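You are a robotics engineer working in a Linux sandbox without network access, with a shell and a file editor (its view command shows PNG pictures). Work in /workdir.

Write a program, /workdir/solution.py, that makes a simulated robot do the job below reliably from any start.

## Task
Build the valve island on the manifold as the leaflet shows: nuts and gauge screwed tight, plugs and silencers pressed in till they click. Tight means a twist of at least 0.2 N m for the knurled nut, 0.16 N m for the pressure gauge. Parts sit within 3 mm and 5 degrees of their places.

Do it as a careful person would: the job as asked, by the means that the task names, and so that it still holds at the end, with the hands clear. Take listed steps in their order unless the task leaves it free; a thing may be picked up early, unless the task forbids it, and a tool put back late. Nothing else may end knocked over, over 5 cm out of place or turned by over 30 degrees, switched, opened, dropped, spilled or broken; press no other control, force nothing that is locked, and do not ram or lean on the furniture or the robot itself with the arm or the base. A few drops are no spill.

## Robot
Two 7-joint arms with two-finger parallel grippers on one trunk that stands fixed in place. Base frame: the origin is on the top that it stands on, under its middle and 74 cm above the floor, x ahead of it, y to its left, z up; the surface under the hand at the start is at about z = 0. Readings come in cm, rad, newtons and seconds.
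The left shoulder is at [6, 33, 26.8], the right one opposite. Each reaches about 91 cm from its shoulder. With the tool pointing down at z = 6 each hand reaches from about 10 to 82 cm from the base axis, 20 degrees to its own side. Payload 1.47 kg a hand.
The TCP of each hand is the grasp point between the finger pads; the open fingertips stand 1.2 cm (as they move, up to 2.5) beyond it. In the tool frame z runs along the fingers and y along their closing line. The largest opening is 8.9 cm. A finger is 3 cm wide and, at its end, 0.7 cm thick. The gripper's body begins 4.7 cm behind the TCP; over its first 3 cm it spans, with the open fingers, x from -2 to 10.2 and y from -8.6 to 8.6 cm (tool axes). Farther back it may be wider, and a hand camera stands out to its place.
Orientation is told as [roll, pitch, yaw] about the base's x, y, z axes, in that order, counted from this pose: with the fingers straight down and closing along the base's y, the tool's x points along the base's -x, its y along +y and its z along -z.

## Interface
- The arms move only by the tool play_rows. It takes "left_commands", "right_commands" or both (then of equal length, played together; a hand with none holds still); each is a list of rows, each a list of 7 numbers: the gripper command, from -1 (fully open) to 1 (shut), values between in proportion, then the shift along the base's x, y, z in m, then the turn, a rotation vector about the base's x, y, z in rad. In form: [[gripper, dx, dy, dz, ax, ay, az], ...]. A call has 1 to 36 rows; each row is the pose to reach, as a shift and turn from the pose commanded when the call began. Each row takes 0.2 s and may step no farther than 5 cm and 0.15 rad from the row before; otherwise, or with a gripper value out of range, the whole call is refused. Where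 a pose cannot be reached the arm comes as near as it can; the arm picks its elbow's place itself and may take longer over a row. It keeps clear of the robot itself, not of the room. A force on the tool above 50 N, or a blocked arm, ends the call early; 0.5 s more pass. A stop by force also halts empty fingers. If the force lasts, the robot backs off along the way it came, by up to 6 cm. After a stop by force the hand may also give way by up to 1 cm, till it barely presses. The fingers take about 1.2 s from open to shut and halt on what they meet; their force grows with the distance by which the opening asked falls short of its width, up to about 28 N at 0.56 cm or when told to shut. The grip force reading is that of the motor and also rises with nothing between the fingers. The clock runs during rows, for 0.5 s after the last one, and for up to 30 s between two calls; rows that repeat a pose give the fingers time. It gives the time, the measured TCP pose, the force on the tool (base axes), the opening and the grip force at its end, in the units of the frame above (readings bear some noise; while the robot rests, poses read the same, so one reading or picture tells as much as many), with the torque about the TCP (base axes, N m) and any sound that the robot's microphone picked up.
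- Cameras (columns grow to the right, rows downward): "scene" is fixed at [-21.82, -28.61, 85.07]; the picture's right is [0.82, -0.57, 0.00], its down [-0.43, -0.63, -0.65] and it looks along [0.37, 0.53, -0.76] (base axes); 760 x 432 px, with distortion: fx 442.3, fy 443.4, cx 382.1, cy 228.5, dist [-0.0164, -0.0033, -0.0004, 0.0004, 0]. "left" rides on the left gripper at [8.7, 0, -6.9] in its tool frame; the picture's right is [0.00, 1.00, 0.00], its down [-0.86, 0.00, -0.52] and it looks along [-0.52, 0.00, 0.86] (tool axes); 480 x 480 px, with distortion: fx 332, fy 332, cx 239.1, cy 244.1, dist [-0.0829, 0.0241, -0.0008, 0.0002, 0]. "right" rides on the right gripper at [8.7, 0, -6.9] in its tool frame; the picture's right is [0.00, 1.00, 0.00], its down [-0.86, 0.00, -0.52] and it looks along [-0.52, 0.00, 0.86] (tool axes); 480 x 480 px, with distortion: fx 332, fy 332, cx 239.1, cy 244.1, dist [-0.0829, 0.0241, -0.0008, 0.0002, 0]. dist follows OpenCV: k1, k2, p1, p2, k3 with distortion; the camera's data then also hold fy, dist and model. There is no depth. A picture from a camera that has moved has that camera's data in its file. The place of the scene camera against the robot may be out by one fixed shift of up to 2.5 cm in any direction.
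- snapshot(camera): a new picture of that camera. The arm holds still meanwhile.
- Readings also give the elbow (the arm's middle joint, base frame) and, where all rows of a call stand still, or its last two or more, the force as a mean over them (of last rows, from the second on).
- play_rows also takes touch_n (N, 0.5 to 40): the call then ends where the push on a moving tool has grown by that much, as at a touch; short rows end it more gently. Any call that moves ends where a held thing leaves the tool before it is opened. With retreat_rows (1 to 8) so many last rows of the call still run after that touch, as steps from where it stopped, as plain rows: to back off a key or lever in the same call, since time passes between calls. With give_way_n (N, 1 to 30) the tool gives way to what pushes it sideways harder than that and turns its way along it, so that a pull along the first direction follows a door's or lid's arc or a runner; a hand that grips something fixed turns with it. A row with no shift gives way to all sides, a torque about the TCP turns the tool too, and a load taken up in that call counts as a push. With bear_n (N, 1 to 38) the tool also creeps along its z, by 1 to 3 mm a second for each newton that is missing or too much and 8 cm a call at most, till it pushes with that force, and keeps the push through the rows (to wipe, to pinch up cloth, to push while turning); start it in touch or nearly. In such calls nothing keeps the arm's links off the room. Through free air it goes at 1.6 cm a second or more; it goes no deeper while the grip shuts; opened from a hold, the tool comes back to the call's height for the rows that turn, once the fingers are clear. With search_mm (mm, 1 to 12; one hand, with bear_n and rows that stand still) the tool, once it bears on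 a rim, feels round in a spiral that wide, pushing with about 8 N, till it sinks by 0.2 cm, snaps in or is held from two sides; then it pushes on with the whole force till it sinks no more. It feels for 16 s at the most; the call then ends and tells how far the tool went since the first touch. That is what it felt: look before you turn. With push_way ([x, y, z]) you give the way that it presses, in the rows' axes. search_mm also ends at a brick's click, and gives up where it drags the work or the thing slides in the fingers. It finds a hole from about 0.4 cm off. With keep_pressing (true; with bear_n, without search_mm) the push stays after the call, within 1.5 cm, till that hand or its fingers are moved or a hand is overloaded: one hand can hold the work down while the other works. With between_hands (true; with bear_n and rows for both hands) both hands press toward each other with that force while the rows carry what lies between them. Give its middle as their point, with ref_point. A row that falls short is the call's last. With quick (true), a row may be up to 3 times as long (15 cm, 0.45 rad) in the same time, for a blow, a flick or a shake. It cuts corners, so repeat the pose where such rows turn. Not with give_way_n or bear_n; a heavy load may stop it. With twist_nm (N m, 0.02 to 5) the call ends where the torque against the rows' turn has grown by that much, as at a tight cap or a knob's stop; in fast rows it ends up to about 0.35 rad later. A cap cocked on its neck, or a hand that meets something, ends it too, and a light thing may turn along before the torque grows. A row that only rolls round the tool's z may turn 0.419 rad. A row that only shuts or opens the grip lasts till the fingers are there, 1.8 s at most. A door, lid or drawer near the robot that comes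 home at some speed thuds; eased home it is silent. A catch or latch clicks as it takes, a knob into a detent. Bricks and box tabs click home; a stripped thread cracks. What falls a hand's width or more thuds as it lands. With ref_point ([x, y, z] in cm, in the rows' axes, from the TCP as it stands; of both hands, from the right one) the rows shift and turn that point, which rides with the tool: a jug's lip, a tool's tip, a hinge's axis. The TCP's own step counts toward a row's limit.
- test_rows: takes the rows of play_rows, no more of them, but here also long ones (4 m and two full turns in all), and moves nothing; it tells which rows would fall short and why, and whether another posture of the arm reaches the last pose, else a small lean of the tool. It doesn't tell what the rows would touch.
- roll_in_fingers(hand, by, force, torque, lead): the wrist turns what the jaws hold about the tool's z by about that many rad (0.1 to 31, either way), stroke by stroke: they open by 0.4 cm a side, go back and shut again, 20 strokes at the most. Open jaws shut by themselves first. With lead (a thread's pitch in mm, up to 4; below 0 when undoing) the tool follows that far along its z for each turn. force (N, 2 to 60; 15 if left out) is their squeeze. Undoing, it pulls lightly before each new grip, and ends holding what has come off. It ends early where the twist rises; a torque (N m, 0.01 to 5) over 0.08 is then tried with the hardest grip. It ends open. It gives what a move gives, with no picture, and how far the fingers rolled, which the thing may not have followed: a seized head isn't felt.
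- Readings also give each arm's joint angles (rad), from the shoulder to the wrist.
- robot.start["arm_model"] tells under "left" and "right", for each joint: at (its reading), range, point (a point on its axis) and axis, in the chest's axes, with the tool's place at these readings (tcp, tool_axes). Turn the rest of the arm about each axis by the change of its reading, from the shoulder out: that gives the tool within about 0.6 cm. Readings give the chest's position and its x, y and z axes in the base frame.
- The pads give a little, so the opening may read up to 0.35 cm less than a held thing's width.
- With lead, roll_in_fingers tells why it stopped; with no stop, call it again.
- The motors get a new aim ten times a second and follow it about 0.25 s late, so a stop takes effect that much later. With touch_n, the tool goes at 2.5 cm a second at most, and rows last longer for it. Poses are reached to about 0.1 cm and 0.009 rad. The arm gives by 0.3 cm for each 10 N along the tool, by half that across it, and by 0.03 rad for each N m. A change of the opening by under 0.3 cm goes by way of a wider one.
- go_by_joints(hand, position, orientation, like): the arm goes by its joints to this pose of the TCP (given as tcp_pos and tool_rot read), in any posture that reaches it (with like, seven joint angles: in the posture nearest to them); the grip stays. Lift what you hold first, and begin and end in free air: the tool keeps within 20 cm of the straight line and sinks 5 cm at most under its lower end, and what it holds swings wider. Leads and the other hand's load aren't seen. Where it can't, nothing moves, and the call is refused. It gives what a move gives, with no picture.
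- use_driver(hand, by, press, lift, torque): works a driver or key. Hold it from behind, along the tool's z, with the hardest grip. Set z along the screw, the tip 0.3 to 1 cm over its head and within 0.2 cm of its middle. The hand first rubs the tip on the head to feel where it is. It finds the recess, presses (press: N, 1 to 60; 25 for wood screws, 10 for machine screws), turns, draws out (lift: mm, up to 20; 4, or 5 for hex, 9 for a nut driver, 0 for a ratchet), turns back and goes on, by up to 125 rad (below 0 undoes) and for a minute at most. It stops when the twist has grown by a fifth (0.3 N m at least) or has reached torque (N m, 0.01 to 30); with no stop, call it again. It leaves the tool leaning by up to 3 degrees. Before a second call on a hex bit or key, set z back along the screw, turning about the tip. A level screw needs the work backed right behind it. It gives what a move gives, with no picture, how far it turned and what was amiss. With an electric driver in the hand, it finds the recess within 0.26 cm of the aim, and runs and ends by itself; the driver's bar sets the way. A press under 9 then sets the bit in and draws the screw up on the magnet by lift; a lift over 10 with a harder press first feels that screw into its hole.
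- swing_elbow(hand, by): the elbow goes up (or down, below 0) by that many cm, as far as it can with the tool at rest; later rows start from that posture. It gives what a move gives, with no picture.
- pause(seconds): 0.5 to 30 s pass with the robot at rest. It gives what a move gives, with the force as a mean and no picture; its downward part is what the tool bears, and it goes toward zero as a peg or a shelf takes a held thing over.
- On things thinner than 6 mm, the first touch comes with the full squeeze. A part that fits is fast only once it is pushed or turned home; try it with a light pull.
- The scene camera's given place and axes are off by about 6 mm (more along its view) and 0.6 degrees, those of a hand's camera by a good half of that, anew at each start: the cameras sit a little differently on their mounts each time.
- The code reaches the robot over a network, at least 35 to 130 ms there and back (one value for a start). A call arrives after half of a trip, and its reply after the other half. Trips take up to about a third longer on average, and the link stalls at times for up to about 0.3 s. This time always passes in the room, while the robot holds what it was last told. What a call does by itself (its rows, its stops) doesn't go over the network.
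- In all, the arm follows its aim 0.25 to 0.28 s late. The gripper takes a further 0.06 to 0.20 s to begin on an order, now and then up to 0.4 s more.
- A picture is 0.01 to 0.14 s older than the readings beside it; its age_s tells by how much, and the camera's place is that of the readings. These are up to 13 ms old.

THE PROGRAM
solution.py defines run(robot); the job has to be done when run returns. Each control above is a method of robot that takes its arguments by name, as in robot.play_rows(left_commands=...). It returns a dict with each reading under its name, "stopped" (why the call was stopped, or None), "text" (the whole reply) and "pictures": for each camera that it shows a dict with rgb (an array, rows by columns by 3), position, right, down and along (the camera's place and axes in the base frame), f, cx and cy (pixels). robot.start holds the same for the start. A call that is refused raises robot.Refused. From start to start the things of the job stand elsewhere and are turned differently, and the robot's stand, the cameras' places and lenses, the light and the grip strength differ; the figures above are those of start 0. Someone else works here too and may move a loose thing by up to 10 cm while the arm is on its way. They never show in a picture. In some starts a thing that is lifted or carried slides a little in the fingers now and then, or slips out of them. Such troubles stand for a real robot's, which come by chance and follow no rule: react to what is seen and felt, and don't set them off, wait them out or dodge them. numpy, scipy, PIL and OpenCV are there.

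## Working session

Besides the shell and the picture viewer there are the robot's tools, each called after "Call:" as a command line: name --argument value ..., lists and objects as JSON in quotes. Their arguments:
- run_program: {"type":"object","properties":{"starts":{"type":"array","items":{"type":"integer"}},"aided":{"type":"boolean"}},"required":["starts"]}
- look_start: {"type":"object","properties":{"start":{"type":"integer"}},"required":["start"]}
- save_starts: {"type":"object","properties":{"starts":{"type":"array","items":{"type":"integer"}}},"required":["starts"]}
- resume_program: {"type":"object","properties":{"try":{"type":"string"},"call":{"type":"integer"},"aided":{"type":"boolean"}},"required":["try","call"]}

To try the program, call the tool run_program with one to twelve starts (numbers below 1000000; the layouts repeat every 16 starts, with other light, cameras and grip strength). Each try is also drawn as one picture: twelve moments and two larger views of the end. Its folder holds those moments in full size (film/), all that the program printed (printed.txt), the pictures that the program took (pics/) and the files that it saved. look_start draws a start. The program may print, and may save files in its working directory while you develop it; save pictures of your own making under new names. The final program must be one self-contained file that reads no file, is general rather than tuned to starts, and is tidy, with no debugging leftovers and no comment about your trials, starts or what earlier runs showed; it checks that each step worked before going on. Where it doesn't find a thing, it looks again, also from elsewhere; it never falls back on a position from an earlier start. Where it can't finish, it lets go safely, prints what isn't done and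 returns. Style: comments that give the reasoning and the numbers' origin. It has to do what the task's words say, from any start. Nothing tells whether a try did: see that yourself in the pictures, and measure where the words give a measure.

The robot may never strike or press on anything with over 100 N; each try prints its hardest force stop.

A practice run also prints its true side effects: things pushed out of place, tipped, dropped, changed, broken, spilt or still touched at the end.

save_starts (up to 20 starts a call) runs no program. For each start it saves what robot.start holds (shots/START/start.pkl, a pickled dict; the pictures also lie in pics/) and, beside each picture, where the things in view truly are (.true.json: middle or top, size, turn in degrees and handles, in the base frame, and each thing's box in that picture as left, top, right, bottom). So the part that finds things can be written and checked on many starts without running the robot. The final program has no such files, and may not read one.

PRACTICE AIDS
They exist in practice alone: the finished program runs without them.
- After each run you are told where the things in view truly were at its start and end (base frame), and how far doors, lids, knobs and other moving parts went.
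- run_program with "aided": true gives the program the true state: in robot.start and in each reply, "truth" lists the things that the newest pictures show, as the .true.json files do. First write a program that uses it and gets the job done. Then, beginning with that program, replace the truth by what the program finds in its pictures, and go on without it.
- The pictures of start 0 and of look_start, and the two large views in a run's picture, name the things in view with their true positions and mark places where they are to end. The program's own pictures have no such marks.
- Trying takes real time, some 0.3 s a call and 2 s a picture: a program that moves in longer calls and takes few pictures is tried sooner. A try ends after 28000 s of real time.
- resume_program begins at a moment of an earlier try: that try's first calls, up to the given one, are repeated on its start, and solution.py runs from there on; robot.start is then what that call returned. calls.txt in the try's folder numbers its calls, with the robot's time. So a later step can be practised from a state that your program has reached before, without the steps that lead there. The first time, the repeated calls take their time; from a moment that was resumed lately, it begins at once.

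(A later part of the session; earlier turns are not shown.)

```bash
cd /workdir; cat dev/src/50_* dev/src/60_*
```

```text
# --------------------------------------------------------------------------------------
# Moving
# --------------------------------------------------------------------------------------
TRAVEL_GAP = 0.8  # kept on top of each solid's own gap where the arm goes fast
CAMERA_DOWN = 0.54  # the tool's pitch at which its camera looks straight down


def effort(change):
    """Rough cost of a change of the joint angles, in rad of the large joints."""
    return np.linalg.norm(change * (1, 1, 1, 1, 0.6, 0.6, 0.4), axis=-1)


class Hand:
    """One arm with its gripper and camera."""

    def __init__(self, cell, name):
        self.cell, self.name = cell, name
        start = cell.robot.start
        self.arm = Kinematics(start, name)
        self.aim = self.pose  # the pose last commanded, which rows count from
        self.asked = self.opening  # the opening last commanded
        self.held = self.faces = None  # the part in the fingers, and the faces that they hold
        self.hold = np.eye(4)  # that part's pose in the tool's frame
        self.mount = inverse(self.pose) @ camera_pose(start["pictures"][name])
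        self.table_colour = None
        self.parked = False
        self.shunned = []  # joint angles that the arm failed to get to

    def reading(self, key):
        return self.cell.reply[f"{self.name}_{key}"]

    @property
    def pose(self):
        return tool_pose(self.reading("tcp_pos"), *self.reading("tool_rot"))

    @property
    def joints(self):
        return np.array(self.reading("joint angles"))

    @property
    def opening(self):
        return float(np.clip(self.reading("opening"), 0, FULL_OPENING))

    @property
    def force(self):
        return np.array(self.cell.reply.get(f"{self.name}_mean force", self.reading("ft_force")))

    @property
    def other(self):
        return next(hand for hand in self.cell.hands if hand is not self)

    def balls(self, loaded=True):
        """Balls that fill the gripper and what it holds, in the tool's frame."""
        balls = hand_balls(round(self.opening, 1))
        if self.held is None or not loaded:
            return balls
        return np.vstack([balls, moved_balls(self.hold, self.held.kind.balls)])

    def surroundings(self, without=(), other_joints=None):
        """Everything that this arm has to keep clear of."""
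        joints = self.other.joints if other_joints is None else other_joints
        return self.cell.room.solids(without) + self.other.arm.solids(joints)

    # ---- rows ----

    def play(self, steps, **options):
        """Plays (opening, pose) steps as rows. Returns why the call stopped early, or None."""
        rows = []
        for opening, pose in steps:
            by, spin = difference(pose, self.aim)
            rows.append([float(v) for v in (1 - 2 * opening / FULL_OPENING, *by / 100, *spin)])
        begin, self.parked = self.aim, False
        reply = self.cell.take(self.cell.robot.play_rows(**{f"{self.name}_commands": rows}, **options))
        stopped = reply["stopped"]
        row = re.search(r"row (\d+)", stopped or "")
        self.rows_done = min(int(row.group(1)), len(steps)) if row else len(steps)
        self.asked, end = steps[self.rows_done - 1]
        if stopped and "on the row's line" in stopped:
            way = unit(end[:3, 3] - begin[:3, 3])
            self.aim = moved(end, way * (way @ (self.pose[:3, 3] - end[:3, 3])))
        elif stopped or "out of reach" in reply["text"]:
            self.aim, stopped = self.pose, stopped or "out of reach"
        else:
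            self.aim = end
        log_reply(self, 'rows%d %s' % (len(rows), options or ''))  #DBG
        return stopped

    def line(self, *goals, step=2.5, rest=0, **options):
        """Goes straight to each pose, by `step` cm a row at the most, then rests for some rows."""
        poses = []
        for begin, goal in zip((self.aim, *goals), goals):
            by, spin = difference(goal, begin)
            count = max(1, math.ceil(np.linalg.norm(by) / step), math.ceil(np.linalg.norm(spin) / 0.13))
            poses += [moved(begin, by * part, spin * part) for part in np.arange(1, count + 1) / count]
        steps = [(self.asked, pose) for pose in poses + poses[-1:] * rest]
        for first in range(0, len(steps), 36):
            stopped = self.play(steps[first:first + 36], **options)
            if stopped:
                return stopped
        return None

    def nudge(self, by, **options):
        return self.line(moved(self.aim, by), **options)

    def grip(self, opening):
        """Opens or shuts the fingers. A row that does nothing else lasts till they are there."""
        if abs(opening - self.asked) > 0.05:
            self.play([(opening, self.aim)] * 2)

    def settle(self, goal):
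        """Takes up the 0.1 to 0.2 cm by which the joints stick short of a pose in free air.

        They move in steps of about 0.06 cm at the tool, so less than that is left alone.
        """
        for _ in range(3):
            by, spin = difference(goal, self.pose)
            if np.linalg.norm(by[:2]) < 0.06 and np.linalg.norm(spin) < 0.006:
                break
            self.line(moved(self.aim, 0.75 * by, 0.75 * spin), rest=1)

    # ---- travel by the joints ----

    def slack(self, joints, solids, balls):
        """Least clearance of the links and of these balls on the tool, for sets of joint angles."""
        centres = apply(self.arm.forward(joints), balls[:, :3])
        return np.minimum(self.arm.clearance(joints, solids), clearance(centres, balls[:, 3], solids))

    def leg_is_clear(self, begin, end, solids):
        """Whether the joints can go evenly from one set of angles to another."""
        # 60 cm is about the longest lever: no point moves more than 1.2 cm between samples.
        count = math.ceil(np.abs(end - begin) @ (60, 60, 40, 45, 30, 30, 10) / 1.2 / 1.5) + 2
        slack = self.slack(np.linspace(begin, end, count), solids, self.balls())
        # An end that lies in a tight place may be left or reached, but not by a tighter one.
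        ramp = 0.05 * np.arange(count)
        need = np.minimum(np.minimum(slack[0] + ramp, slack[-1] + ramp[::-1]) - 0.15, TRAVEL_GAP)
        return bool((slack >= need).all())

    @staticmethod
    def tucked(base_angle, roll=0.0, shoulder=-0.62, third=0.0):
        """Joint angles with the arm drawn in and the hand pointing down from about 41 cm."""
        elbow = 1.5 - 0.92 * shoulder
        return np.array([base_angle - third, shoulder, third, elbow, 0, math.pi - shoulder - elbow, roll])

    def route(self, goal, solids):
        """The quickest clear way to the goal: straight, or by way of higher or drawn-in postures.

        Legs are only checked once they lie on the quickest way that is left.
        """
        begin = self.joints
        ends, vias = np.array([begin, goal]), []
        for joints in ends:
            raised = shift([(0, 0, 5), (0, 0, 11), (0, 0, 22)]) @ self.arm.forward(joints)
            found, valid = self.arm.solve(raised, seed=joints)
            vias += list(found[valid])
        bearings = ends[:, 0] + 0.7 * ends[:, 2]
        for part, shoulder, third in itertools.product((0, 0.5, 1), (-0.62, -0.1), (0, 0.6, -0.6)):
            weights = (1 - part, part)
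            vias.append(self.tucked(bearings @ weights, ends[:, 6] @ weights, shoulder, third))
        vias = np.array(vias + [self.tucked(0.0)])
        inside = ((vias > self.arm.limits[:, 0]) & (vias < self.arm.limits[:, 1])).all(1)
        nodes = np.vstack([ends, vias[inside & (self.slack(vias, solids, self.balls()) > TRAVEL_GAP)]])
        costs, clear = 0.7 + effort(nodes[:, None] - nodes), set()
        for _ in range(200):
            before = csgraph.dijkstra(costs, indices=1, return_predecessors=True)[1]
            if before[0] < 0:
                break
            path = [0]
            while path[-1] != 1:
                path.append(before[path[-1]])
            for a, b in zip(path, path[1:]):
                if (a, b) not in clear and not self.leg_is_clear(nodes[a], nodes[b], solids):
                    costs[a, b] = costs[b, a] = np.inf
                    break
                clear.add((a, b))
            else:
                return nodes[path]
        return None

    def travel(self, goal):
        """Goes through free air to these joint angles."""
        path = self.route(goal, self.surroundings())
        self.shunned.append(goal)
        if path is None:
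            raise Trouble(f"the {self.name} arm finds no clear way")
        self.parked = False
        for begin, end in zip(path, path[1:]):
            for joints in self.pieces(begin, end):
                self.go(joints)
        self.shunned.pop()

    def reluctance(self, joints):
        """Extra cost for joint angles near those that the arm has failed to get to."""
        return sum(5.0 * (effort(joints - failed) < 0.25) for failed in self.shunned)

    def pieces(self, begin, end):
        """Cuts a leg till each piece is one that go_by_joints takes as it is.

        It would seek another way for a tool that strays 20 cm from the line or sinks by 5 cm.
        """
        way = self.arm.forward(np.linspace(begin, end, 9))[:, :3, 3]
        stray = np.linalg.norm(way - np.linspace(way[0], way[-1], 9), axis=1).max()
        if stray < 14 and way[:, 2].min() > min(way[0, 2], way[-1, 2]) - 3:
            return [end]
        middle = (begin + end) / 2
        return self.pieces(begin, middle) + self.pieces(middle, end)

    def go(self, joints):
        pose = self.arm.forward(joints)[0]
        angles = Rotation.from_matrix((pose @ FINGERS_DOWN)[:3, :3]).as_euler("xyz")
        try:
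            reply = self.cell.take(self.cell.robot.go_by_joints(
                hand=self.name, position=pose[:3, 3].tolist(), orientation=angles.tolist(),
                like=joints.tolist()))
        except self.cell.robot.Refused as refusal:
            raise Trouble(f"the {self.name} arm was refused its way: {refusal}") from None
        self.aim = self.pose if reply["stopped"] else pose
        log_reply(self, 'go dq %.2f' % np.abs(self.joints - joints).max())  #DBG
        if reply["stopped"]:
            raise Trouble(f"the {self.name} arm stopped on its way: {reply['stopped']}")
        if np.abs(self.joints - joints).max() > 0.8:
            raise Trouble(f"the {self.name} arm took another posture than the one asked")

    def parking_place(self):
        """Joint angles out of the other arm's way: drawn in and as far outward as there is room."""
        places = np.array([self.tucked(angle) for angle in (-1.1, -0.8, -0.4, 0.0)])
        room = self.slack(places, self.cell.room.solids(), hand_balls(FULL_OPENING))
        return places[np.argmax(room > TRAVEL_GAP) if (room > TRAVEL_GAP).any() else -1]

    def park(self):
        if not self.parked:
            self.travel(self.parking_place())
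            self.parked = True

    def reach_any(self, goals, costs):
        """Travels to the cheapest of some poses that it can get to, and tells which that is."""
        solids, options = self.surroundings(), []
        for rank, posture in enumerate(POSTURES):
            joints, valid = self.arm.solve(goals, posture)
            index = np.flatnonzero(valid)
            if len(index):
                slack = self.slack(joints[index], solids, self.balls())
                total = (costs[index] + 0.5 * min(rank, 2) + effort(joints[index] - self.joints)
                         + self.reluctance(joints[index]))
                options += [(cost + 0.3 * (AMPLE - room), i, joints[i])
                            for cost, room, i in zip(total, slack, index) if room > TRAVEL_GAP]
        for _, i, joints in sorted(options, key=lambda option: option[0])[:6]:
            if self.route(joints, solids) is not None:
                self.travel(joints)
                return i
        raise Trouble(f"the {self.name} arm can't get there")

    # ---- the camera ----

    def view(self, point, distance, leans=(0, 0.25, -0.25, 0.5, -0.5), unlike=(), why=""):
        """Pictures a point from some distance, with the camera as upright as there is room for.

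        It turns the camera away from how it was turned for the pictures in `unlike`.
        """
        self.other.park()
        goals, costs = [], []
        for lean, yaw in itertools.product(leans, np.arange(16) * math.pi / 8):
            tool = tool_pose((0, 0, 0), pitch=CAMERA_DOWN + lean, yaw=yaw)
            goals.append(moved(tool, point - apply(tool @ self.mount, (0, 0, distance))))
            alike = max([0] + [tool[:3, 1] @ picture.tool[:3, 1] for picture in unlike])
            costs.append(5 * abs(lean - leans[0]) + 5 * alike)
        # The mast and the arms' columns should not stand in the line of sight.
        eyes = (np.array(goals) @ self.mount)[:, None, :3, 3]
        sight = point + np.linspace(5 / distance, 1, 15)[:, None] * (eyes - point)
        hidden = AMPLE - clearance(sight, np.zeros(15), FIXED_BODY + COLUMNS)
        self.reach_any(np.array(goals), costs + 1.5 * hidden)
        return self.look(why)

    def look(self, why=""):
        """A picture from where the hand is, with the robot masked and the colours balanced."""
        reply = self.cell.robot.snapshot(camera=self.name)
        picture = Picture(reply["pictures"][self.name], self.pose, self.mount)
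        log_picture(self.cell, self.name, reply, why, picture)  #DBG
        self.hide_robot(picture)
        self.balance(picture)
        return picture

    def balance(self, picture):
        room = self.cell.room
        self.table_colour = picture.balance(room.expected(picture, room.parts), self.table_colour)

    def hide_robot(self, picture):
        picture.hide(np.vstack([MAST_BALLS, FOOT_BALLS]))
        for hand in self.cell.hands:
            arm, balls = hand.arm, hand.balls(loaded=False)
            links = np.column_stack([arm.centres(hand.joints[None])[0], arm.ball[:, 3] + 0.3])
            picture.hide(links[arm.ball_link < (6 if hand is self else 9)])
            picture.hide(moved_balls(hand.pose, balls) + (0, 0, 0, 0.08))


# --------------------------------------------------------------------------------------
# Looking round
# --------------------------------------------------------------------------------------
# From 52 cm a camera takes in 70 cm of the table, so these points (for the left hand; mirrored
# for the right one) cover all that the arms reach, most of it twice.
LOOKOUTS = np.array([(38, 22, 0), (34, 58, 0), (20, 8, 0)], float)
OVERVIEW_HEIGHT = 52.0


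class Cell:
    """The robot with its two hands, and the room round it."""

    def __init__(self, robot):
        self.robot, self.reply = robot, robot.start
        self.hands = self.left, self.right = Hand(self, "left"), Hand(self, "right")
        # A wall may stand close on the right: count on no more room there than the arm takes
        # now, or takes when it is drawn in (13.5 cm from its foot).
        arm = self.right.arm
        taken = (arm.centres(self.right.joints[None])[0, :, 1] - arm.ball[:, 3]).min()
        self.room = Room(min(taken, arm.foot[1] - 13.5))
        self.sweeps = 0

    def take(self, reply):
        self.reply = reply
        return reply

    def sweep(self):
        """Pictures the whole table, each time from other places. Yields (hand, picture)."""
        stray = np.array([math.sin(2.4 * self.sweeps), math.sin(1.7 * self.sweeps), 0]) * 11
        self.sweeps += 1
        for hand in sorted(self.hands, key=lambda hand: (hand.parked, hand.arm.side)):
            for lookout in LOOKOUTS * (1, hand.arm.side, 1):
                try:
                    picture = hand.view(lookout + stray, OVERVIEW_HEIGHT, why="over")
                except Trouble:
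                    log('no view', traceback.format_exc()[-150:])  #DBG
                    continue
                self.room.map_table(picture)
                yield hand, picture

    def survey(self):
        """Finds the table, the fixed things and the parts, and calibrates the cameras."""
        room = self.room
        for hand in self.hands:
            if hand.pose[2, 3] < 34:  # up over whatever may stand about
                hand.nudge((0, 0, 35 - hand.pose[2, 3]), touch_n=8)
        for hand in sorted(self.hands, key=lambda hand: -hand.pose[1, 3] * hand.arm.side):
            hand.park()

        views, sightings = [], []
        for _ in range(3):
            for hand, picture in self.sweep():
                views.append((hand, picture))
                sightings += self.sighting(hand, picture)
            if sightings:
                self.calibrate(sightings, views)
                self.find_fixtures(views)
            if all(pose is not None for pose in (room.manifold, room.plate, room.leaflet)):
                break
        if room.manifold is None or room.leaflet is None:
            raise Trouble("the manifold or the leaflet is not to be seen")

        for hand in sorted(self.hands, key=lambda hand: hand.parked):
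            good = []
            for attempt in range(7):
                point = apply(room.manifold, (0, 3 * (-1) ** attempt, MANIFOLD_TOP))
                picture = hand.view(point, 27 + 2 * attempt, unlike=good, why="cal")
                views.append((hand, picture))
                for sighting in self.sighting(hand, picture):
                    if agree(sighting[0], room.manifold):
                        sightings.append(sighting)
                        good.append(picture)
                if len(good) == 3:
                    break
        if self.calibrate(sightings, views) > 0.4:
            raise Trouble("the pictures of the manifold do not agree")
        self.find_fixtures(views)
        for hand, picture in views:
            hand.balance(picture)
            room.observe(picture)

    @staticmethod
    def sighting(hand, picture):
        found = find_ports(picture)
        log('   ports', None if found is None else (len(found[1]), log_pose(found[0])))  #DBG
        return [] if found is None else [(found[0], (hand.name, picture, *found[1:]))]

    def calibrate(self, sightings, views):
        """Settles the manifold's pose and the cameras' mounts on the sightings that agree."""
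        groups = [[other for other in sightings if agree(pose, other[0])] for pose, _ in sightings]
        group = max(groups, key=lambda group: sum(len(ports) for _, (_, _, ports, _) in group))
        self.room.manifold, mounts, misfit = calibrate(
            group[-1][0], {hand.name: hand.mount for hand in self.hands}, [seen for _, seen in group])
        for hand in self.hands:
            hand.mount = mounts[hand.name]
        for hand, picture in views:
            picture.pose = picture.tool @ hand.mount
        log('calibrated', len(group), 'of', len(sightings), log_pose(self.room.manifold), 'misfit', misfit, [h.mount[:3, 3] for h in self.hands])  #DBG
        return misfit

    def find_fixtures(self, views):
        room, pictures = self.room, [picture for _, picture in views]
        # The leaflet faces the robot to be read; the plate is the same either way round.
        for name, shape, yaws in (("leaflet", LEAFLET_SHAPE, np.arange(-0.8, 0.81, 0.1)),
                                  ("plate", PLATE_SHAPE, np.arange(0, math.pi, 0.13))):
            pose = getattr(room, name)
            if pose is None:
                pose = find_fixture(shape, yaws, [room.evidence(picture) for picture in pictures])
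            else:
                pose = fit_edges(shape, pose, pictures)[0]
            setattr(room, name, pose)
            log(name, None if pose is None else log_pose(pose))  #DBG


def agree(pose, other):
    """Whether two poses are as near as cameras that sit up to 1 cm off would see one thing."""
    by, spin = difference(pose, other)
    return np.linalg.norm(by) < 2.0 and np.linalg.norm(spin) < 0.06
```

```bash
cd /workdir; cat dev/src/70_* 
```

```text
# --------------------------------------------------------------------------------------
# Choosing a hand, a grasp and the arm's posture. Costs are in points: a plain grasp from
# above in the open has about 1, and one that is only just possible about 10.
# --------------------------------------------------------------------------------------
class Faces:
    """Two opposite sides of a part that the pads can hold, and the patch that both offer."""

    def __init__(self, middle, axis, width, patch, cost=0.0, best=0.0):
        self.pose = shift(middle) @ {"x": turn(Z, math.pi / 2), "y": np.eye(4),
                                     "z": turn(X, math.pi / 2)}[axis]
        self.width, self.half, self.cost = width, np.array(patch) / 2, cost
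        self.best = best * X  # where on the patch the grip does most good


# Long parts are held between their middle and their hole. The other pairs of faces serve to
# right a part that lies on its side.
VALVE_FACES = [Faces((0, 0, 1.49), "y", 2.56, (8.36, 2.98), best=1.0),
               Faces((-2.7, 0, 1.49), "z", 2.98, (2.4, 2.56), cost=1)]
FACES = {
    BLUE_VALVE: VALVE_FACES, GOLD_VALVE: VALVE_FACES,
    COIL: [Faces((0, 0, 1.38), "y", 2.79, (7.58, 2.75), best=0.9),
           Faces((0, 0, 1.38), "z", 2.75, (7.58, 2.79), cost=1)],
    PLUG: [Faces((0, 0, 1.98), "y", 2.2, (2.4, 2.39)),
           Faces((-0.535, 0, 2.0), "x", 3.47, (1.2, 1.2), cost=2),
           Faces((0, 0, 1.585), "z", 3.17, (0.75, 1.15), cost=2)],
    NUT: [Faces((0, 0, 1.05), "y", 2.5, (0, 1.1))],
    SILENCER: [Faces((0, 0, 2.8), "y", 1.6, (0, 2.8))],
    GAUGE: [Faces((0, 0, 2.9), "y", 4.2, (0, 1.7))],
}


def plane_grid(half, counts):
    x, z = np.meshgrid(*(np.linspace(-h, h, n) for h, n in zip(half, counts)))
    return np.column_stack([x.ravel(), np.zeros(x.size), z.ravel()])


class Grasps:
    """Ways of holding a part: the tool's poses in its frame, with their faces and costs.

    Grasps of one group differ only in where the pads lie, not in how the tool is turned.
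    """

    def __init__(self, tools, faces, costs, groups, leeway=0.1):
        self.tools, self.faces = np.array(tools), np.array(faces)
        self.leeway = leeway  # clearance to spare for a grasp that comes out a little different
        self.costs, self.groups = np.array(costs, float), np.array(groups)
        self.widths = np.array([pair.width for pair in faces])


@functools.lru_cache(maxsize=None)
def grasps_for(kind):
    """Grasps from all round each pair of faces, rated by how much of them the pads cover."""
    rows, groups, body = [], itertools.count(), kind.solid(np.eye(4), 0.3)
    for faces in FACES[kind]:
        patch = plane_grid(faces.half, (25, 15))
        tips = plane_grid(faces.half + (0.9, 0.2), (11 if faces.half[0] else 7, 13))
        most = min(1.0, 2.7 / max(2 * faces.half[0], 0.1))
        balls = hand_balls(faces.width + 1.2)
        palm = balls[balls[:, 2] < -2]
        for angle, side in itertools.product(np.arange(24) * math.pi / 12, (0, math.pi)):
            tool = turn(Y, angle) @ FINGERS_DOWN @ turn(Z, side)
            across, _, along = np.moveaxis((patch - tips[:, None]) @ tool[:3, :3], -1, 0)
            covered = (np.abs(across) < 1.35) & (along < 0) & (along > -3.2)
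            share = np.minimum(covered.mean(1) / most, 1)
            weights = covered / np.maximum(covered.sum(1, keepdims=True), 1)
            costs = (faces.cost + 2.5 * (1 - share) + 0.5 * np.abs((weights * across).sum(1))
                     + 0.25 * np.linalg.norm(weights @ patch - faces.best, axis=1))
            tools = faces.pose @ shift(tips) @ tool @ shift(-fingertip(faces.width) * Z)
            good = (share > 0.28) & (clearance(apply(tools, palm[:, :3]), palm[:, 3], [body]) > 0)
            group = next(groups)
            rows += [(tools[i], faces, costs[i], group) for i in np.flatnonzero(good)]
    return Grasps(*zip(*rows))


def same_poses(kind, pose):
    """The poses that a part may be taken to have: a round one can be held at any spin."""
    count = 1 if not kind.round else 16 if abs(pose[2, 2]) > 0.99 else 2
    return pose @ turn(Z, np.arange(count) * math.tau / count)


# A way of getting at a part: its pose, the tool's poses from the part out to where it hovers,
# the joint angles there, and how far the fingers stand open.
Access = collections.namedtuple("Access", "cost place way joints opening")


class Site:
    """Where a part is taken or left: the poses that it may have there, and the hand's way out,
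    which rises straight up and then draws back along the fingers."""

    def __init__(self, places, rise, back, margins=(0.8, 0.5), lean_cost=0.5):
        self.places, self.rise, self.back = places, rise, back
        self.margins = margins  # by how much the fingers stand wider than the part, best first
        self.lean_cost = lean_cost

    def ways(self, tools):
        risen = shift(self.rise * Z) @ tools
        return np.array([tools, risen, risen @ shift(-self.back / 2 * Z), risen @ shift(-self.back * Z)])

    def hand_costs(self, grasps, solids, most_lean, worth_trying=True):
        """Cost and opening for each grasp at each place, as far as the hand alone goes."""
        leans = np.arccos(np.clip(-grasps.tools[:, :3, 2] @ self.places[:, 2, :3].T, -1, 1))
        level = np.abs(grasps.tools[:, :3, 1] @ self.places[:, 2, :3].T) < 0.1
        costs, openings = np.full(leans.shape, np.inf), np.zeros(leans.shape)
        for width, (rank, margin) in itertools.product(set(grasps.widths), enumerate(self.margins)):
            wanted = (worth_trying & (grasps.widths == width))[:, None]
            index, place = np.nonzero(wanted & level & (leans < most_lean) & np.isinf(costs))
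            ways = self.ways(self.places[place] @ grasps.tools[index])
            slack = way_slack(ways, width, width + margin, solids, grasps.leeway)
            index, place, slack = (values[slack > grasps.leeway] for values in (index, place, slack))
            lean = leans[index, place]
            costs[index, place] = (0.7 * rank + 1.2 * np.maximum(0.5 - slack, 0)
                                   + 2 * lean ** 2 + self.lean_cost * (lean > 0.1))
            openings[index, place] = width + margin
        return costs, openings

    def accesses(self, hand, kind, grasps, chosen, hand_costs, solids):
        """The hand's best access for each of the chosen grasps that has one."""
        row, place = np.nonzero(np.isfinite(hand_costs[0][chosen]))
        index = chosen[row]
        ways = self.ways(self.places[place] @ grasps.tools[index])
        costs, joints = arm_costs(hand, ways)
        costs += hand_costs[0][index, place]
        found, load = {}, kind.balls
        for i in np.argsort(costs)[:np.isfinite(costs).sum()]:
            if index[i] not in found:
                carried = apply(ways[2:, i] @ inverse(grasps.tools[index[i]]), load[:, :3])
                if clearance(carried, load[:, 3], solids).min() > 0:
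                    found[index[i]] = Access(costs[i], self.places[place[i]], ways[:, i], joints[i],
                                             hand_costs[1][index[i], place[i]])
        return found


def way_slack(ways, width, opening, solids, needed):
    """Least clearance of the hand along each of some ways, shut on a width or open."""
    balls = np.vstack([hand_balls(width), hand_balls(opening)])
    tips = balls[:, 2] > fingertip(opening) - 0.5
    slack = np.full(ways.shape[1], AMPLE)
    # Most ways fail at the fingertips, so those are tried first.
    for tools, some in [(ways[0], balls[tips])] + [(tools, hand_balls(opening)) for tools in ways]:
        alive = np.flatnonzero(slack > needed)
        if len(alive):
            slack[alive] = np.minimum(slack[alive], clearance(
                apply(tools[alive], some[:, :3]), some[:, 3], solids + COLUMNS))
    return slack


def strain(joints):
    """Cost of a posture. The robot swings the elbow once the last joint is beyond 1.7 rad; the
    arm is soft when stretched and near itself when folded; a straight wrist has to whirl."""
    elbow, wrist, roll = joints[..., 3], np.abs(joints[..., 5]), np.abs(joints[..., 6])
    return (1.5 * np.maximum(roll - 1.7, 0) + 4 * np.maximum(1.2 - elbow, 0)
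            + 12 * np.maximum(elbow - 2.97, 0) + 10 * np.maximum(0.35 - wrist, 0))


def arm_costs(hand, ways, postures=POSTURES):
    """Cost of the arm's best posture for each of some ways, and its joint angles at their ends."""
    solids = hand.surroundings(other_joints=hand.other.parking_place())
    costs, ends = np.full(ways.shape[1], np.inf), np.zeros((ways.shape[1], 7))
    for posture in postures:
        base = 2 * abs(posture[0]) + 1.5 * posture[1]
        index = np.flatnonzero(costs > base)
        joints, worst = None, np.zeros(len(index))
        for tools in ways:
            if not len(index):
                break
            last = joints
            joints, valid = hand.arm.solve(tools[index], posture, seed=last)
            if last is not None:
                valid &= np.abs(joints - last).max(1) < 0.9
            index, joints, worst = index[valid], joints[valid], worst[valid]
            if len(index):
                slack = hand.arm.clearance(joints, solids)
                worst = np.maximum(worst, strain(joints) + 0.5 * (AMPLE - slack))
                index, joints, worst = (values[slack > 0.3] for values in (index, joints, worst))
        if len(index):
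            total = base + worst + 0.25 * effort(joints - hand.joints) + hand.reluctance(joints)
            better = total < costs[index]
            costs[index[better]], ends[index[better]] = total[better], joints[better]
    return costs, ends


# A hand with its access to each of one or two sites, by the same grasp.
Plan = collections.namedtuple("Plan", "cost hand faces accesses")
NO_PLAN = Plan(np.inf, None, None, None)


def plan_grasp(hands, kind, grasps, sites, solids):
    """The best hand and grasp that serve at all these sites. Leaning ones are slow to go
    through, so they are only tried where no plain one does well."""
    best = NO_PLAN
    for most_lean, enough in ((0.1, 3.5), (0.6, 5.0), (1.6, np.inf)):
        totals, rated = grasps.costs, []
        for site in sites:
            rated.append(site.hand_costs(grasps, solids, most_lean, totals < best.cost))
            totals = totals + rated[-1][0].min(1)
        # Of each group the best one, and another that keeps its distance from it.
        chosen = []
        for group in np.unique(grasps.groups[totals < best.cost]):
            members = np.flatnonzero((grasps.groups == group) & (totals < best.cost))
            members = members[np.argsort(totals[members])]
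            apart = np.linalg.norm(grasps.tools[members, :3, 3] - grasps.tools[members[0], :3, 3], axis=1)
            chosen += [members[0], *members[apart > 2.0][:1]]
        for hand in hands:
            left, found = np.array(chosen, int), []
            for site, costs in zip(sites, rated):
                found.append(site.accesses(hand, kind, grasps, left, costs, solids))
                left = np.array(list(found[-1]), int)
            for index in left:
                accesses = [by_grasp[index] for by_grasp in found]
                cost = grasps.costs[index] + sum(access.cost for access in accesses)
                if cost < best.cost:
                    best = Plan(cost, hand, grasps.faces[index], accesses)
        if best.cost < enough:
            break
    return best
```

```bash
cd /workdir; cat dev/src/80_* 
```

```text
# --------------------------------------------------------------------------------------
# Taking parts and putting them in
# --------------------------------------------------------------------------------------
class Seat:
    """A part's place on the manifold. It meets its stud or hole `depth` cm above that."""

    def __init__(self, name, kind, pose, depth):
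        self.name, self.kind, self.pose, self.depth = name, kind, pose, depth
        # A thread is best started with the tool upright, which can turn it at once.
        self.site = Site(same_poses(kind, pose), depth + 0.6, 4.0, lean_cost=2.0 if kind in TIGHT else 0.5)
        self.part = None  # what is in it,
        self.fast = False  # whether that has been felt to be home, clicked or tight,
        self.done = False  # and whether it has then been seen in its place


TIGHT = {NUT: 0.2, GAUGE: 0.16}  # N m, as the task says
CLICKS = (PLUG, SILENCER)


def approach(hand, access):
    """Travels to where an access begins, with the fingers as it wants them."""
    hand.other.park()
    if hand.held is None:
        hand.grip(min(access.opening, hand.asked))
    if effort(hand.joints - access.joints) > 0.05:
        hand.travel(access.joints)
    if hand.held is None:
        hand.grip(access.opening)


def withdraw(hand, way):
    """Goes back out along a way, straight up at first."""
    rise = way[1][2, 3] - hand.aim[2, 3]
    if rise > 0.1:
        hand.nudge(rise * Z, step=min(0.4 * rise + 0.3, 1.5))
    if hand.line(way[-1]):
        raise Trouble("the hand stopped on its way out")


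def take(hand, part, plan):
    """Grips a part and lifts it."""
    access, faces = plan.accesses[0], plan.faces
    try:
        for pose, step in ((access.way[1], 0.5), (access.way[0], 0.3)):
            if hand.line(pose, step=step, touch_n=6):
                raise Trouble(f"the fingers met something on their way to the {part.kind.name}")
        hand.settle(access.way[0])
        hand.grip(0.0)
        if not -0.4 < hand.opening - faces.width < 0.3:
            raise Trouble(f"the fingers shut to {hand.opening:.1f} cm on the {part.kind.name}")
        # The pads draw the faces in between them and square them.
        hold = inverse(hand.pose) @ access.place
        _, axis, _, middle = (hold @ faces.pose)[:3].T
        hand.hold = shift(-middle[1] * Y) @ turn_about(middle, np.cross(axis, Y * np.sign(axis[1]))) @ hold
        hand.held, hand.faces = part, faces
        hand.cell.room.parts.remove(part)
    except Trouble:
        hand.grip(access.opening)
        part.sharpness = min(part.sharpness, SHARP / 2)
        raise
    finally:
        withdraw(hand, access.way)


def let_go(hand, opening):
    """Opens the fingers and tells the room where the part is."""
    part, hand.held = hand.held, None
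    part.pose = hand.pose @ hand.hold
    hand.cell.room.parts.append(part)
    hand.grip(opening)
    return part


def measure_hold(hand):
    """Sees how the part sits in the fingers; it may have slid or tipped between the pads.

    Returns by how many cm that changed what was known.
    """
    picture, shape = hand.look("hold"), hand.held.kind.shape
    known = hand.pose @ hand.hold
    across, closing, along = hand.pose[:3, :3].T
    freedom = np.array([(*0.3 * across, 0, 0, 0), (*0.3 * along, 0, 0, 0), (0, 0, 0, *0.05 * closing)])
    pose, support = fit_edges(shape, known, [picture], freedom, reaches=(5, 3, 2, 2))
    log('   hold', hand.held.kind.name, 'support %.2f' % support, 'change', *difference(inverse(hand.pose) @ pose, hand.hold), log_truth(hand.held, picture, known), log_truth(hand.held, picture, pose))  #DBG
    middle = apply(known, shape.middle)
    for x, z, pitch in itertools.product((0, -0.5, 0.5, -1.1, 1.1), (0, 0.5, 1.1, -0.5), (0, -0.2, 0.2)):
        if support > 0.6:
            break
        guess = shift(x * across + z * along) @ turn_about(middle, pitch * closing) @ known
        other, other_support = fit_edges(shape, guess, [picture], freedom, reaches=(12, 8, 5, 3, 2, 2))
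        if other_support > support + 0.08:
            pose, support = other, other_support
            log('   hold, better', 'support %.2f' % support, 'change', *difference(inverse(hand.pose) @ pose, hand.hold), log_truth(hand.held, picture, pose))  #DBG
    change = np.linalg.norm(apply(pose, shape.corners) - apply(known, shape.corners), axis=1).mean()
    if change < 0.15:  # no more than the error of this picture
        return 0.0
    hand.hold = inverse(hand.pose) @ pose
    return change


def set_down(hand, access):
    """Sets the held part on the table."""
    try:
        if hand.line(access.way[1], step=0.5, touch_n=6):
            raise Trouble("something is in the way where a part was to be set down")
        hand.line(moved(access.way[0], -0.4 * Z), step=0.12, touch_n=2.5)
        part = let_go(hand, access.opening)
        part.pose, part.sharpness = moved(part.pose, (access.place - part.pose)[2, 3] * Z), SHARP / 2
        part.moves += 1
    finally:
        withdraw(hand, access.way)


class Insertion:
    """Putting the held part into its seat, by feel."""

    # Holes take in what comes within 0.15 cm, so taps this far apart leave no gap.
    TAPS = [(0, 0)] + [(radius * math.cos(angle), radius * math.sin(angle))
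                       for radius, count in ((0.2, 6), (0.4, 10))
                       for angle in np.arange(count) * math.tau / count]

    def __init__(self, hand, seat, access):
        self.hand, self.seat, self.access = hand, seat, access
        self.clicked = False

    @property
    def height(self):
        """How far the part stands above its place, if it has not slid in the fingers."""
        return (self.hand.pose @ self.hand.hold)[2, 3] - self.seat.pose[2, 3]

    def sink(self, to, force, step=0.12):
        """Lowers the part to a height, or till it bears. The robot stops 0.25 s late, which at
        0.12 cm a row adds some 4 N. Returns whether it bore."""
        stopped = self.hand.nudge((to - self.height) * Z, step=step, touch_n=force)
        self.clicked |= bool(re.search(r"heard:.*(snap|click)", self.hand.cell.reply["text"]))
        log('      height', self.height, 'clicked' * self.clicked)  #DBG
        return bool(stopped)

    def run(self):
        hand, seat = self.hand, self.seat
        try:
            self.find_entry()
            if seat.kind in TIGHT:
                self.start_thread()
            else:
                seat.fast = self.click() if seat.kind in CLICKS else self.slide()
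            seat.part = let_go(hand, self.access.opening)
            seat.part.pose, seat.part.fitted = seat.pose, True
        finally:
            withdraw(hand, self.access.way)

    def find_entry(self):
        hand, seat = self.hand, self.seat
        home = self.access.place @ inverse(hand.hold)
        for number, offset in enumerate(self.TAPS):
            above = moved(home, (*offset, seat.depth + 0.35))
            if hand.line(above, step=0.5, touch_n=8) and number == 0:
                raise Trouble(f"something is in the way over the place of the {seat.name}")
            hand.settle(above)
            force = 8 if seat.kind in CLICKS else 4
            self.sink(max(seat.depth - 0.9, -0.3), force)
            if self.height < seat.depth - 0.15:
                return
            hand.nudge((seat.depth + 0.35 - self.height) * Z)
        raise Trouble(f"the {seat.name} finds no way in")

    def give_way(self):
        """Lets the stud, which now guides the part, have its way with the tool."""
        hand = self.hand
        hand.line(moved(hand.aim, (hand.pose - hand.aim)[:3, 3] * (1, 1, 0)))

    def slide(self):
        """Down the stud, and onto the pin that holds the part straight."""
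        hand = self.hand
        stud = apply(self.seat.pose, self.seat.kind.shape.prisms[1].base)
        for _ in range(4):
            if not self.sink(0.9, 14, step=0.5):
                break
            self.give_way()
        for yaw in (0, 0, 0.025, -0.05, 0.075, -0.1):  # half a degree is 0.04 cm at the pin
            if yaw:
                hand.line(shift(0.2 * Z) @ turn_about(stud, yaw * Z) @ hand.aim, step=0.2)
            bore = self.sink(-0.5, 10, step=0.15)
            if self.height < 0.13:
                return bore and self.height > -0.2
            self.give_way()
        raise Trouble(f"the {self.seat.name} sticks {self.height:.1f} cm above its place")

    def click(self):
        """Pushes the part past its catch, which takes up to 13 N; the pads slip at about 20 N."""
        if not self.clicked or self.height > 0.13:
            self.sink(-0.6, 14)
        if abs(self.height) > 0.15:
            return False
        if not self.clicked:  # a click may go unheard: a light pull tells
            self.clicked = bool(self.hand.nudge(0.5 * Z, step=0.07, touch_n=3)) and self.height < 0.2
            self.sink(-0.3, 5)
        return self.clicked

    def start_thread(self):
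        """Turns the part under a light push, as far as there is room, before it is let go."""
        hand, axis = self.hand, self.seat.pose[:3, 3]
        poses = np.array([turn_about(axis, -angle * Z) @ hand.aim for angle in np.arange(1, 13) * 0.125])
        joints, solids, count = hand.joints, hand.surroundings(), 0
        balls = hand_balls(self.access.opening)
        for pose in poses:
            (joints,), (valid,) = hand.arm.solve(pose[None], seed=joints)
            if not valid or abs(joints[6]) > 2.6 or hand.slack(joints[None], solids, balls)[0] < 0.1:
                break
            count += 1
        if count:
            hand.play([(0.0, moved(pose, -0.1 * Z)) for pose in poses[:count]], twist_nm=0.2)
            turned = turn_about(axis, difference(hand.aim, self.access.way[0])[1] * Z)
            self.access = self.access._replace(way=turned @ self.access.way)


def plan_upright(cell, seat, point, width, opening, spans):
    """A hand, and its access with the fingers straight down to a point in a seat's frame, from
    which it can roll clockwise by one of these numbers of sixteenths of half a turn."""
    rolls = turn(Z, -np.arange(32) * math.pi / 16)
    tools = seat.pose @ shift(point) @ rolls @ FINGERS_DOWN @ shift(-fingertip(width) * Z)
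    ways = Site(None, 3.5, 4.0).ways(tools)
    slack = way_slack(ways, width, opening, cell.room.solids([seat.part]), 0.05)
    best = (np.inf, None, None, 0)
    for hand, posture in itertools.product(cell.hands, POSTURES):
        costs, joints = arm_costs(hand, ways, [posture])
        costs = np.where(slack > 0.05, costs + 1.2 * np.maximum(0.5 - slack, 0), np.inf)
        for begin, span in itertools.product(range(32), spans):
            index = (begin + np.arange(span + 1)) % 32
            cost = costs[index].max() + (24 / span if span else 0)  # short strokes take longer
            if cost < best[0] and np.abs(np.diff(joints[index], axis=0)).max(initial=0) < 0.5:
                best = (cost, hand, Access(cost, seat.pose, ways[:, begin], joints[begin], opening), span)
    if best[1] is None:
        raise Trouble(f"no hand gets at the {seat.name} from above")
    log('   upright', best[1].name, 'cost', best[0], 'span', best[3], best[2].joints)  #DBG
    return best[1:]


def press(cell, seat):
    """Presses a part home with the shut fingertips, and feels how high its top then stands."""
    # Valves and coils are pressed over the pin that they sit on, clear of their stud.
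    top = seat.kind.shape.corners[:, 2].max() if seat.kind in CLICKS else seat.kind.shape.prisms[0].length
    point = (0 if seat.kind in CLICKS else -1.7, 0, top)
    hand, access, _ = plan_upright(cell, seat, point, 0.0, 0.0, [0])
    approach(hand, access)
    try:
        if not hand.line(moved(access.way[0], 1.7 * Z), step=0.5, touch_n=6):
            hand.settle(hand.aim)
            hand.line(moved(access.way[0], -1.0 * Z), step=0.15, touch_n=20)
        height = hand.pose[2, 3] - access.way[0][2, 3]
        log('   pressed', seat.name, height)  #DBG
    finally:
        withdraw(hand, access.way)
    seat.fast = abs(height) < 0.17
    if not seat.fast:
        raise Trouble(f"the top of the {seat.name} is {height:.1f} cm off its height")
    return hand


class Screwing:
    """Running a nut or the gauge down its thread, stroke by stroke, and tightening it."""

    def __init__(self, cell, seat):
        self.seat, self.tight = seat, TIGHT[seat.kind]
        faces = FACES[seat.kind][0]
        # The pads are long enough to cover the part all the way down its thread.
        tips = (0, 0, 0.45 if seat.kind is NUT else 1.9)
        self.hand, self.access, span = plan_upright(cell, seat, tips, faces.width, faces.width + 0.9,
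                                                    (16, 12, 8, 6, 4))
        self.width = faces.width
        self.stroke = 0.985 * span * math.pi / 16  # just short of half a turn at the most
        self.angle = self.turned = 0.0

    def pose(self, angle, sink=0.0):
        return moved(self.centre, -sink * Z, -angle * Z)

    def roll(self, to, step, opening, **options):
        """Rolls to an angle. Going forward the tool sinks a little faster than the thread does,
        so as to keep a light push on it."""
        angles = np.linspace(self.angle, to, math.ceil(abs(to - self.angle) / step) + 1)
        steps = [(opening, self.pose(angle, 0.03 * angle)) for angle in angles]
        stopped = self.hand.play(steps + steps[-1:], **options)
        reached = to
        if stopped:
            reached = self.stroke / 2 - difference(self.hand.aim, self.pose(self.stroke / 2))[1][2]
        if opening == 0:
            self.turned += reached - self.angle
        self.angle = reached
        return stopped

    def regrip(self):
        hand = self.hand
        hand.grip(self.access.opening)
        if self.angle and self.roll(0.0, 0.4, self.access.opening):
            raise Trouble(f"the fingers met something round the {self.seat.name}")
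        hand.grip(0.0)
        if abs(hand.opening - self.width) > 0.4:
            raise Trouble(f"the fingers shut to {hand.opening:.1f} cm on the {self.seat.name}")

    def tighten(self):
        """Turns on in small steps and reads the twist at rest. Returns the most that it held for
        two steps; that is all the pads can give once they ride over the nut's corners, which they
        do every eighth of a turn."""
        twists, most = [], 0.0
        while most < 1.5 * self.tight and len(twists) < 22:
            if self.angle > self.stroke - 0.05:
                self.regrip()
            self.roll(self.angle + 0.05, 0.05, 0.0)
            twists.append(self.hand.reading("torque")[2])
            most = max(most, np.mean(twists[-2:]) if len(twists) > 1 else 0)
        log('   twists', np.array(twists), 'most', most, 'turned', self.turned)  #DBG
        return most

    def run(self):
        hand, access = self.hand, self.access
        approach(hand, access)
        try:
            if hand.line(access.way[0], step=0.5, touch_n=6):
                raise Trouble(f"the fingers met something on their way to the {self.seat.name}")
            hand.settle(access.way[0])
            self.centre = hand.aim
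            # The threads take 41 and 25 rad. The gauge's wide drum doesn't slip in the pads, so
            # it is turned slowly enough for a stop to come in time.
            while self.turned < 60:
                self.regrip()
                if self.roll(self.stroke, 0.4 if self.seat.kind is NUT else 0.22, 0.0, twist_nm=0.13):
                    self.seat.fast = self.tighten() > 1.1 * self.tight
                if self.seat.fast or abs(hand.joints[2] - access.joints[2]) > 0.4:
                    return hand  # tight; or the elbow has drifted, and the arm has to come anew
            raise Trouble(f"the {self.seat.name} turns without getting tight")
        finally:
            hand.grip(access.opening)
            withdraw(hand, moved_way(access.way, hand.aim))


def moved_way(way, tool):
    """An upright way with the tool rolled as it now is."""
    way = way.copy()
    way[:, :3, :3] = tool[:3, :3]
    return way
```

```bash
cd /workdir; cat dev/src/85_* dev/src/90_*
```

```text
# --------------------------------------------------------------------------------------
# The job
# --------------------------------------------------------------------------------------
def leaflet_seats(manifold):
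    """The 19 places in the leaflet's order; stations count from the silencers' end."""
    valves = (BLUE_VALVE, GOLD_VALVE, GOLD_VALVE, BLUE_VALVE)
    # Each layer of a station: its kinds, its x and z, and how far above that it meets its guide.
    layers = ((valves, 0.0, MANIFOLD_TOP, 7.0), ((COIL,) * 4, 0.2, 5.8, 4.0),
              ((NUT,) * 4, STUD_X, 8.6, 1.2), ((PLUG,) * 4, -2.2, 7.82, 0.78))
    seats = [Seat(f"{kind.name} of station {number}", kind, manifold @ flat(x, y, z), depth)
             for kinds, x, z, depth in layers
             for number, (kind, y) in enumerate(zip(kinds, STATIONS), 1)]
    seats += [Seat(f"{name} silencer", SILENCER, manifold @ flat(*hole, 1.42), 1.38)
              for name, hole in zip(("far", "near"), SILENCER_HOLES)]
    return seats + [Seat("gauge", GAUGE, manifold @ flat(*GAUGE_HOLE, 1.7), 1.1)]


class Job:
    def __init__(self, cell):
        self.cell, self.room = cell, cell.room
        self.seats = leaflet_seats(cell.room.manifold)

    def build(self):
        for seat in self.seats:
            self.fill(seat)

    def fill(self, seat):
        """Takes one step after another from how things stand, till the seat's part is in place."""
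        troubles = []
        log('SEAT', seat.name)  #DBG
        for _ in range(60):
            try:
                holder = next((hand for hand in self.cell.hands if hand.held is not None), None)
                if holder is not None:
                    self.deliver(holder, seat)
                elif seat.part is None:
                    self.fetch(seat)
                else:
                    self.finish(seat)
            except Trouble as trouble:
                troubles.append(trouble)
                log('TROUBLE', trouble)  #DBG
            if seat.done:
                return
            if len(troubles) > 12:
                break
        raise Trouble(f"gave up on the {seat.name}" + "".join(f": {last}" for last in troubles[-1:]))

    # ---- choosing ----

    def spot(self, hand, seat, kind, rest):
        """A site on the open table where this hand can leave a part for a hand that can fit it."""
        def off_best_reach(points, hand):
            return np.maximum(np.abs(np.linalg.norm(points - hand.arm.foot, axis=-1) - 43) - 8, 0)

        points = np.mgrid[10:62:2, -80:80:2, 1:2].reshape(3, -1).T
        points = points[self.room.on_table(points, 8)]
        free = np.min([solid.distance(points) for solid in self.room.solids() + COLUMNS
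                       if solid.high[2] > 0.5], 0)
        fitter = min(self.cell.hands, key=lambda hand: off_best_reach(seat.pose[:3, 3], hand))
        merit = np.minimum(free, 10) - 0.25 * (off_best_reach(points, hand) + off_best_reach(points, fitter))
        merit[free < kind.shape.radius + 0.5] = -np.inf
        places = []
        for _ in range(3):
            point = points[merit.argmax()]
            merit[np.linalg.norm(points - point, axis=1) < 8] = -np.inf
            for yaw in kind.yaws(rest, 8):
                pose = turn(Z, yaw) @ rest
                pose = moved(pose, (point - apply(pose, kind.shape.middle)) * (1, 1, 0))
                places.append(same_poses(kind, pose))
        return Site(np.concatenate(places), 1.2, 7.0)

    def plan(self, hands, part, seat):
        """How to get a part, loose or held, to its seat; and whether that goes directly.

        If not, it is first set down in the open: upright if it can be, or else on end, from where
        a leaning grasp rights it, or else as it lies.
        """
        kind, solids = part.kind, self.room.solids([part])
        if hands[0].held is part:
            sites = []
            grasps = Grasps([inverse(hands[0].hold)], [hands[0].faces], [0], [0], leeway=-0.08)
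        else:
            sites = [Site(same_poses(kind, part.pose), 1.2, 7.0, margins=(1.2, 0.6))]
            grasps = grasps_for(kind)
        best = direct = NO_PLAN
        if kind is seat.kind:
            best = direct = plan_grasp(hands, kind, grasps, sites + [seat.site], solids)
        lying = max(kind.rests, key=lambda rest: rest[2, :3] @ part.pose[2, :3])
        for (extra, rest), hand in itertools.product(zip((9, 12, 18), kind.rests[:2] + [lying]), hands):
            extra += 8 * part.moves
            if extra < best.cost:
                plan = plan_grasp([hand], kind, grasps, sites + [self.spot(hand, seat, kind, rest)], solids)
                if plan.cost + extra < best.cost:
                    best = plan._replace(cost=plan.cost + extra)
        log('   plan', kind.name, part.middle, 'tilt %.0f' % math.degrees(tilt_of(part.pose)), 'sharp %.0f' % part.sharpness, 'direct' if best is direct else 'RESTAGE', log_plan(best))  #DBG
        return best, best is direct

    # ---- looking ----

    def look_at(self, point, distance, afresh=()):
        """Pictures a place with the hand that is better placed for it."""
        hands = sorted(self.cell.hands, key=lambda hand: abs(np.linalg.norm(point - hand.arm.foot) - 38))
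        for hand in hands:
            try:
                picture = hand.view(point, distance, leans=(-0.3, 0, -0.54, -0.8, 0.3, -1.1),
                                    unlike=self.last_views(hand, point), why="look")
            except Trouble:
                if hand is hands[-1]:
                    raise
            else:
                self.views.append((hand, point, picture))
                self.room.observe(picture, afresh)
                return picture

    views = []

    def last_views(self, hand, point):
        return [picture for other, place, picture in self.views[-3:]
                if other is hand and np.linalg.norm(place - point) < 3]

    def look_closely(self, part):
        """Looks at a part from up to three sides till it shows sharply; else it isn't there."""
        for distance in (17, 20, 24):
            self.look_at(part.middle, distance, [part])
            if part not in self.room.parts or part.sharpness >= SHARP:
                return
        self.room.parts.remove(part)

    def loose(self, kind):
        return [part for part in self.room.parts if part.kind is kind and not part.fitted]

    def search(self, kind):
        for _, picture in self.cell.sweep():
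            self.room.observe(picture)
            if self.loose(kind):
                return
        raise Trouble(f"no loose {kind.name} is to be seen")

    # ---- the steps ----

    def fetch(self, seat):
        """Goes for the part that is easiest to bring to a seat, and takes it if it is as expected."""
        parts = self.loose(seat.kind)
        if not parts:
            return self.search(seat.kind)
        options = []
        for part in sorted(parts, key=lambda part: (-part.moves, tilt_of(part.pose), -part.sharpness)):
            options.append((*self.plan(self.cell.hands, part, seat), part))
            if options[-1][0].cost < 3.5:
                break
        plan, direct, part = min(options, key=lambda option: option[0].cost)
        if not direct or plan is NO_PLAN:
            blurred = [part for part in parts if part.sharpness < SHARP]
            if blurred:
                return self.look_closely(blurred[0])
        if plan is NO_PLAN:
            raise Trouble(f"no hand gets at a {seat.kind.name}")

        hand = plan.hand
        approach(hand, plan.accesses[0])
        picture = hand.look("hover")
        self.room.observe(picture, [part])
        log('   seen', part in self.room.parts, 'sharp %.0f' % part.sharpness, log_truth(part, picture))  #DBG
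        if part not in self.room.parts:
            return self.look_at(part.middle, 34)  # it can't have been moved far
        if part.sharpness < SHARP:
            return self.look_closely(part)
        plan, _ = self.plan([hand], part, seat)
        if plan is not NO_PLAN:
            access = plan.accesses[0]
            by, spin = difference(access.way[-1], hand.aim)
            if (np.linalg.norm(by) < 2.5 and np.linalg.norm(spin) < 0.3
                    and np.abs(access.joints - hand.joints).max() < 0.5):
                hand.grip(access.opening)
                hand.line(access.way[-1])
                take(hand, part, plan)

    def deliver(self, hand, seat):
        """Brings the held part to its seat, or to where it can be taken better."""
        self.check_grip(hand)
        plan, direct = self.plan([hand], hand.held, seat)
        if plan is NO_PLAN:
            raise Trouble(f"there is no place for the {hand.held.kind.name} as it is held")
        access = plan.accesses[0]
        approach(hand, access)
        self.check_grip(hand)
        if measure_hold(hand) > 0:
            return
        if direct:
            Insertion(hand, seat, access).run()
        else:
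            set_down(hand, access)

    def check_grip(self, hand):
        if hand.opening < hand.faces.width - 0.6:
            kind, hand.held = hand.held.kind, None
            self.look_at(hand.pose[:3, 3] * (1, 1, 0), 34)
            raise Trouble(f"the {kind.name} has slipped out of the fingers")

    def finish(self, seat):
        """Makes a part fast that is in its seat, and sees that it is in its place."""
        if not seat.fast:
            if seat.kind in TIGHT:
                Screwing(self.cell, seat).run()
            else:
                press(self.cell, seat)
            return
        hand = min(self.cell.hands, key=lambda hand: hand.parked)
        picture = hand.look("seated")
        freedom = np.diag([0.1, 0.1, 0.3, 0.02, 0.02, 0.03])
        pose, support = fit_edges(seat.kind.shape, seat.pose, [picture], freedom, reaches=(8, 5, 3, 2, 2))
        log('   SEATED', seat.name, 'support %.2f' % support, *difference(pose, seat.pose), log_truth(seat.part, picture))  #DBG
        seat.done = True


def run(robot):
    cell, job = Cell(robot), None
    pickle.dump(dict(robot.start), open('start.pkl', 'wb'))  #DBG
    try:
        cell.survey()
        R = cell.room; pickle.dump((R.manifold, R.plate, R.leaflet, R.low, R.high, R.right_limit, {h.name: h.mount for h in cell.hands}), open('room.pkl', 'wb')); log('SURVEY', [sum(p.kind is k for p in R.parts) for k in KINDS])  #DBG
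        job = Job(cell)
        job.build()
    except Trouble as trouble:
        print(trouble)
    except Exception: log(traceback.format_exc()); print(traceback.format_exc()[-600:])  #DBG
    for hand in cell.hands:
        hand.park()
    print("done", job and sum(seat.done for seat in job.seats), cell.reply["time"])
```

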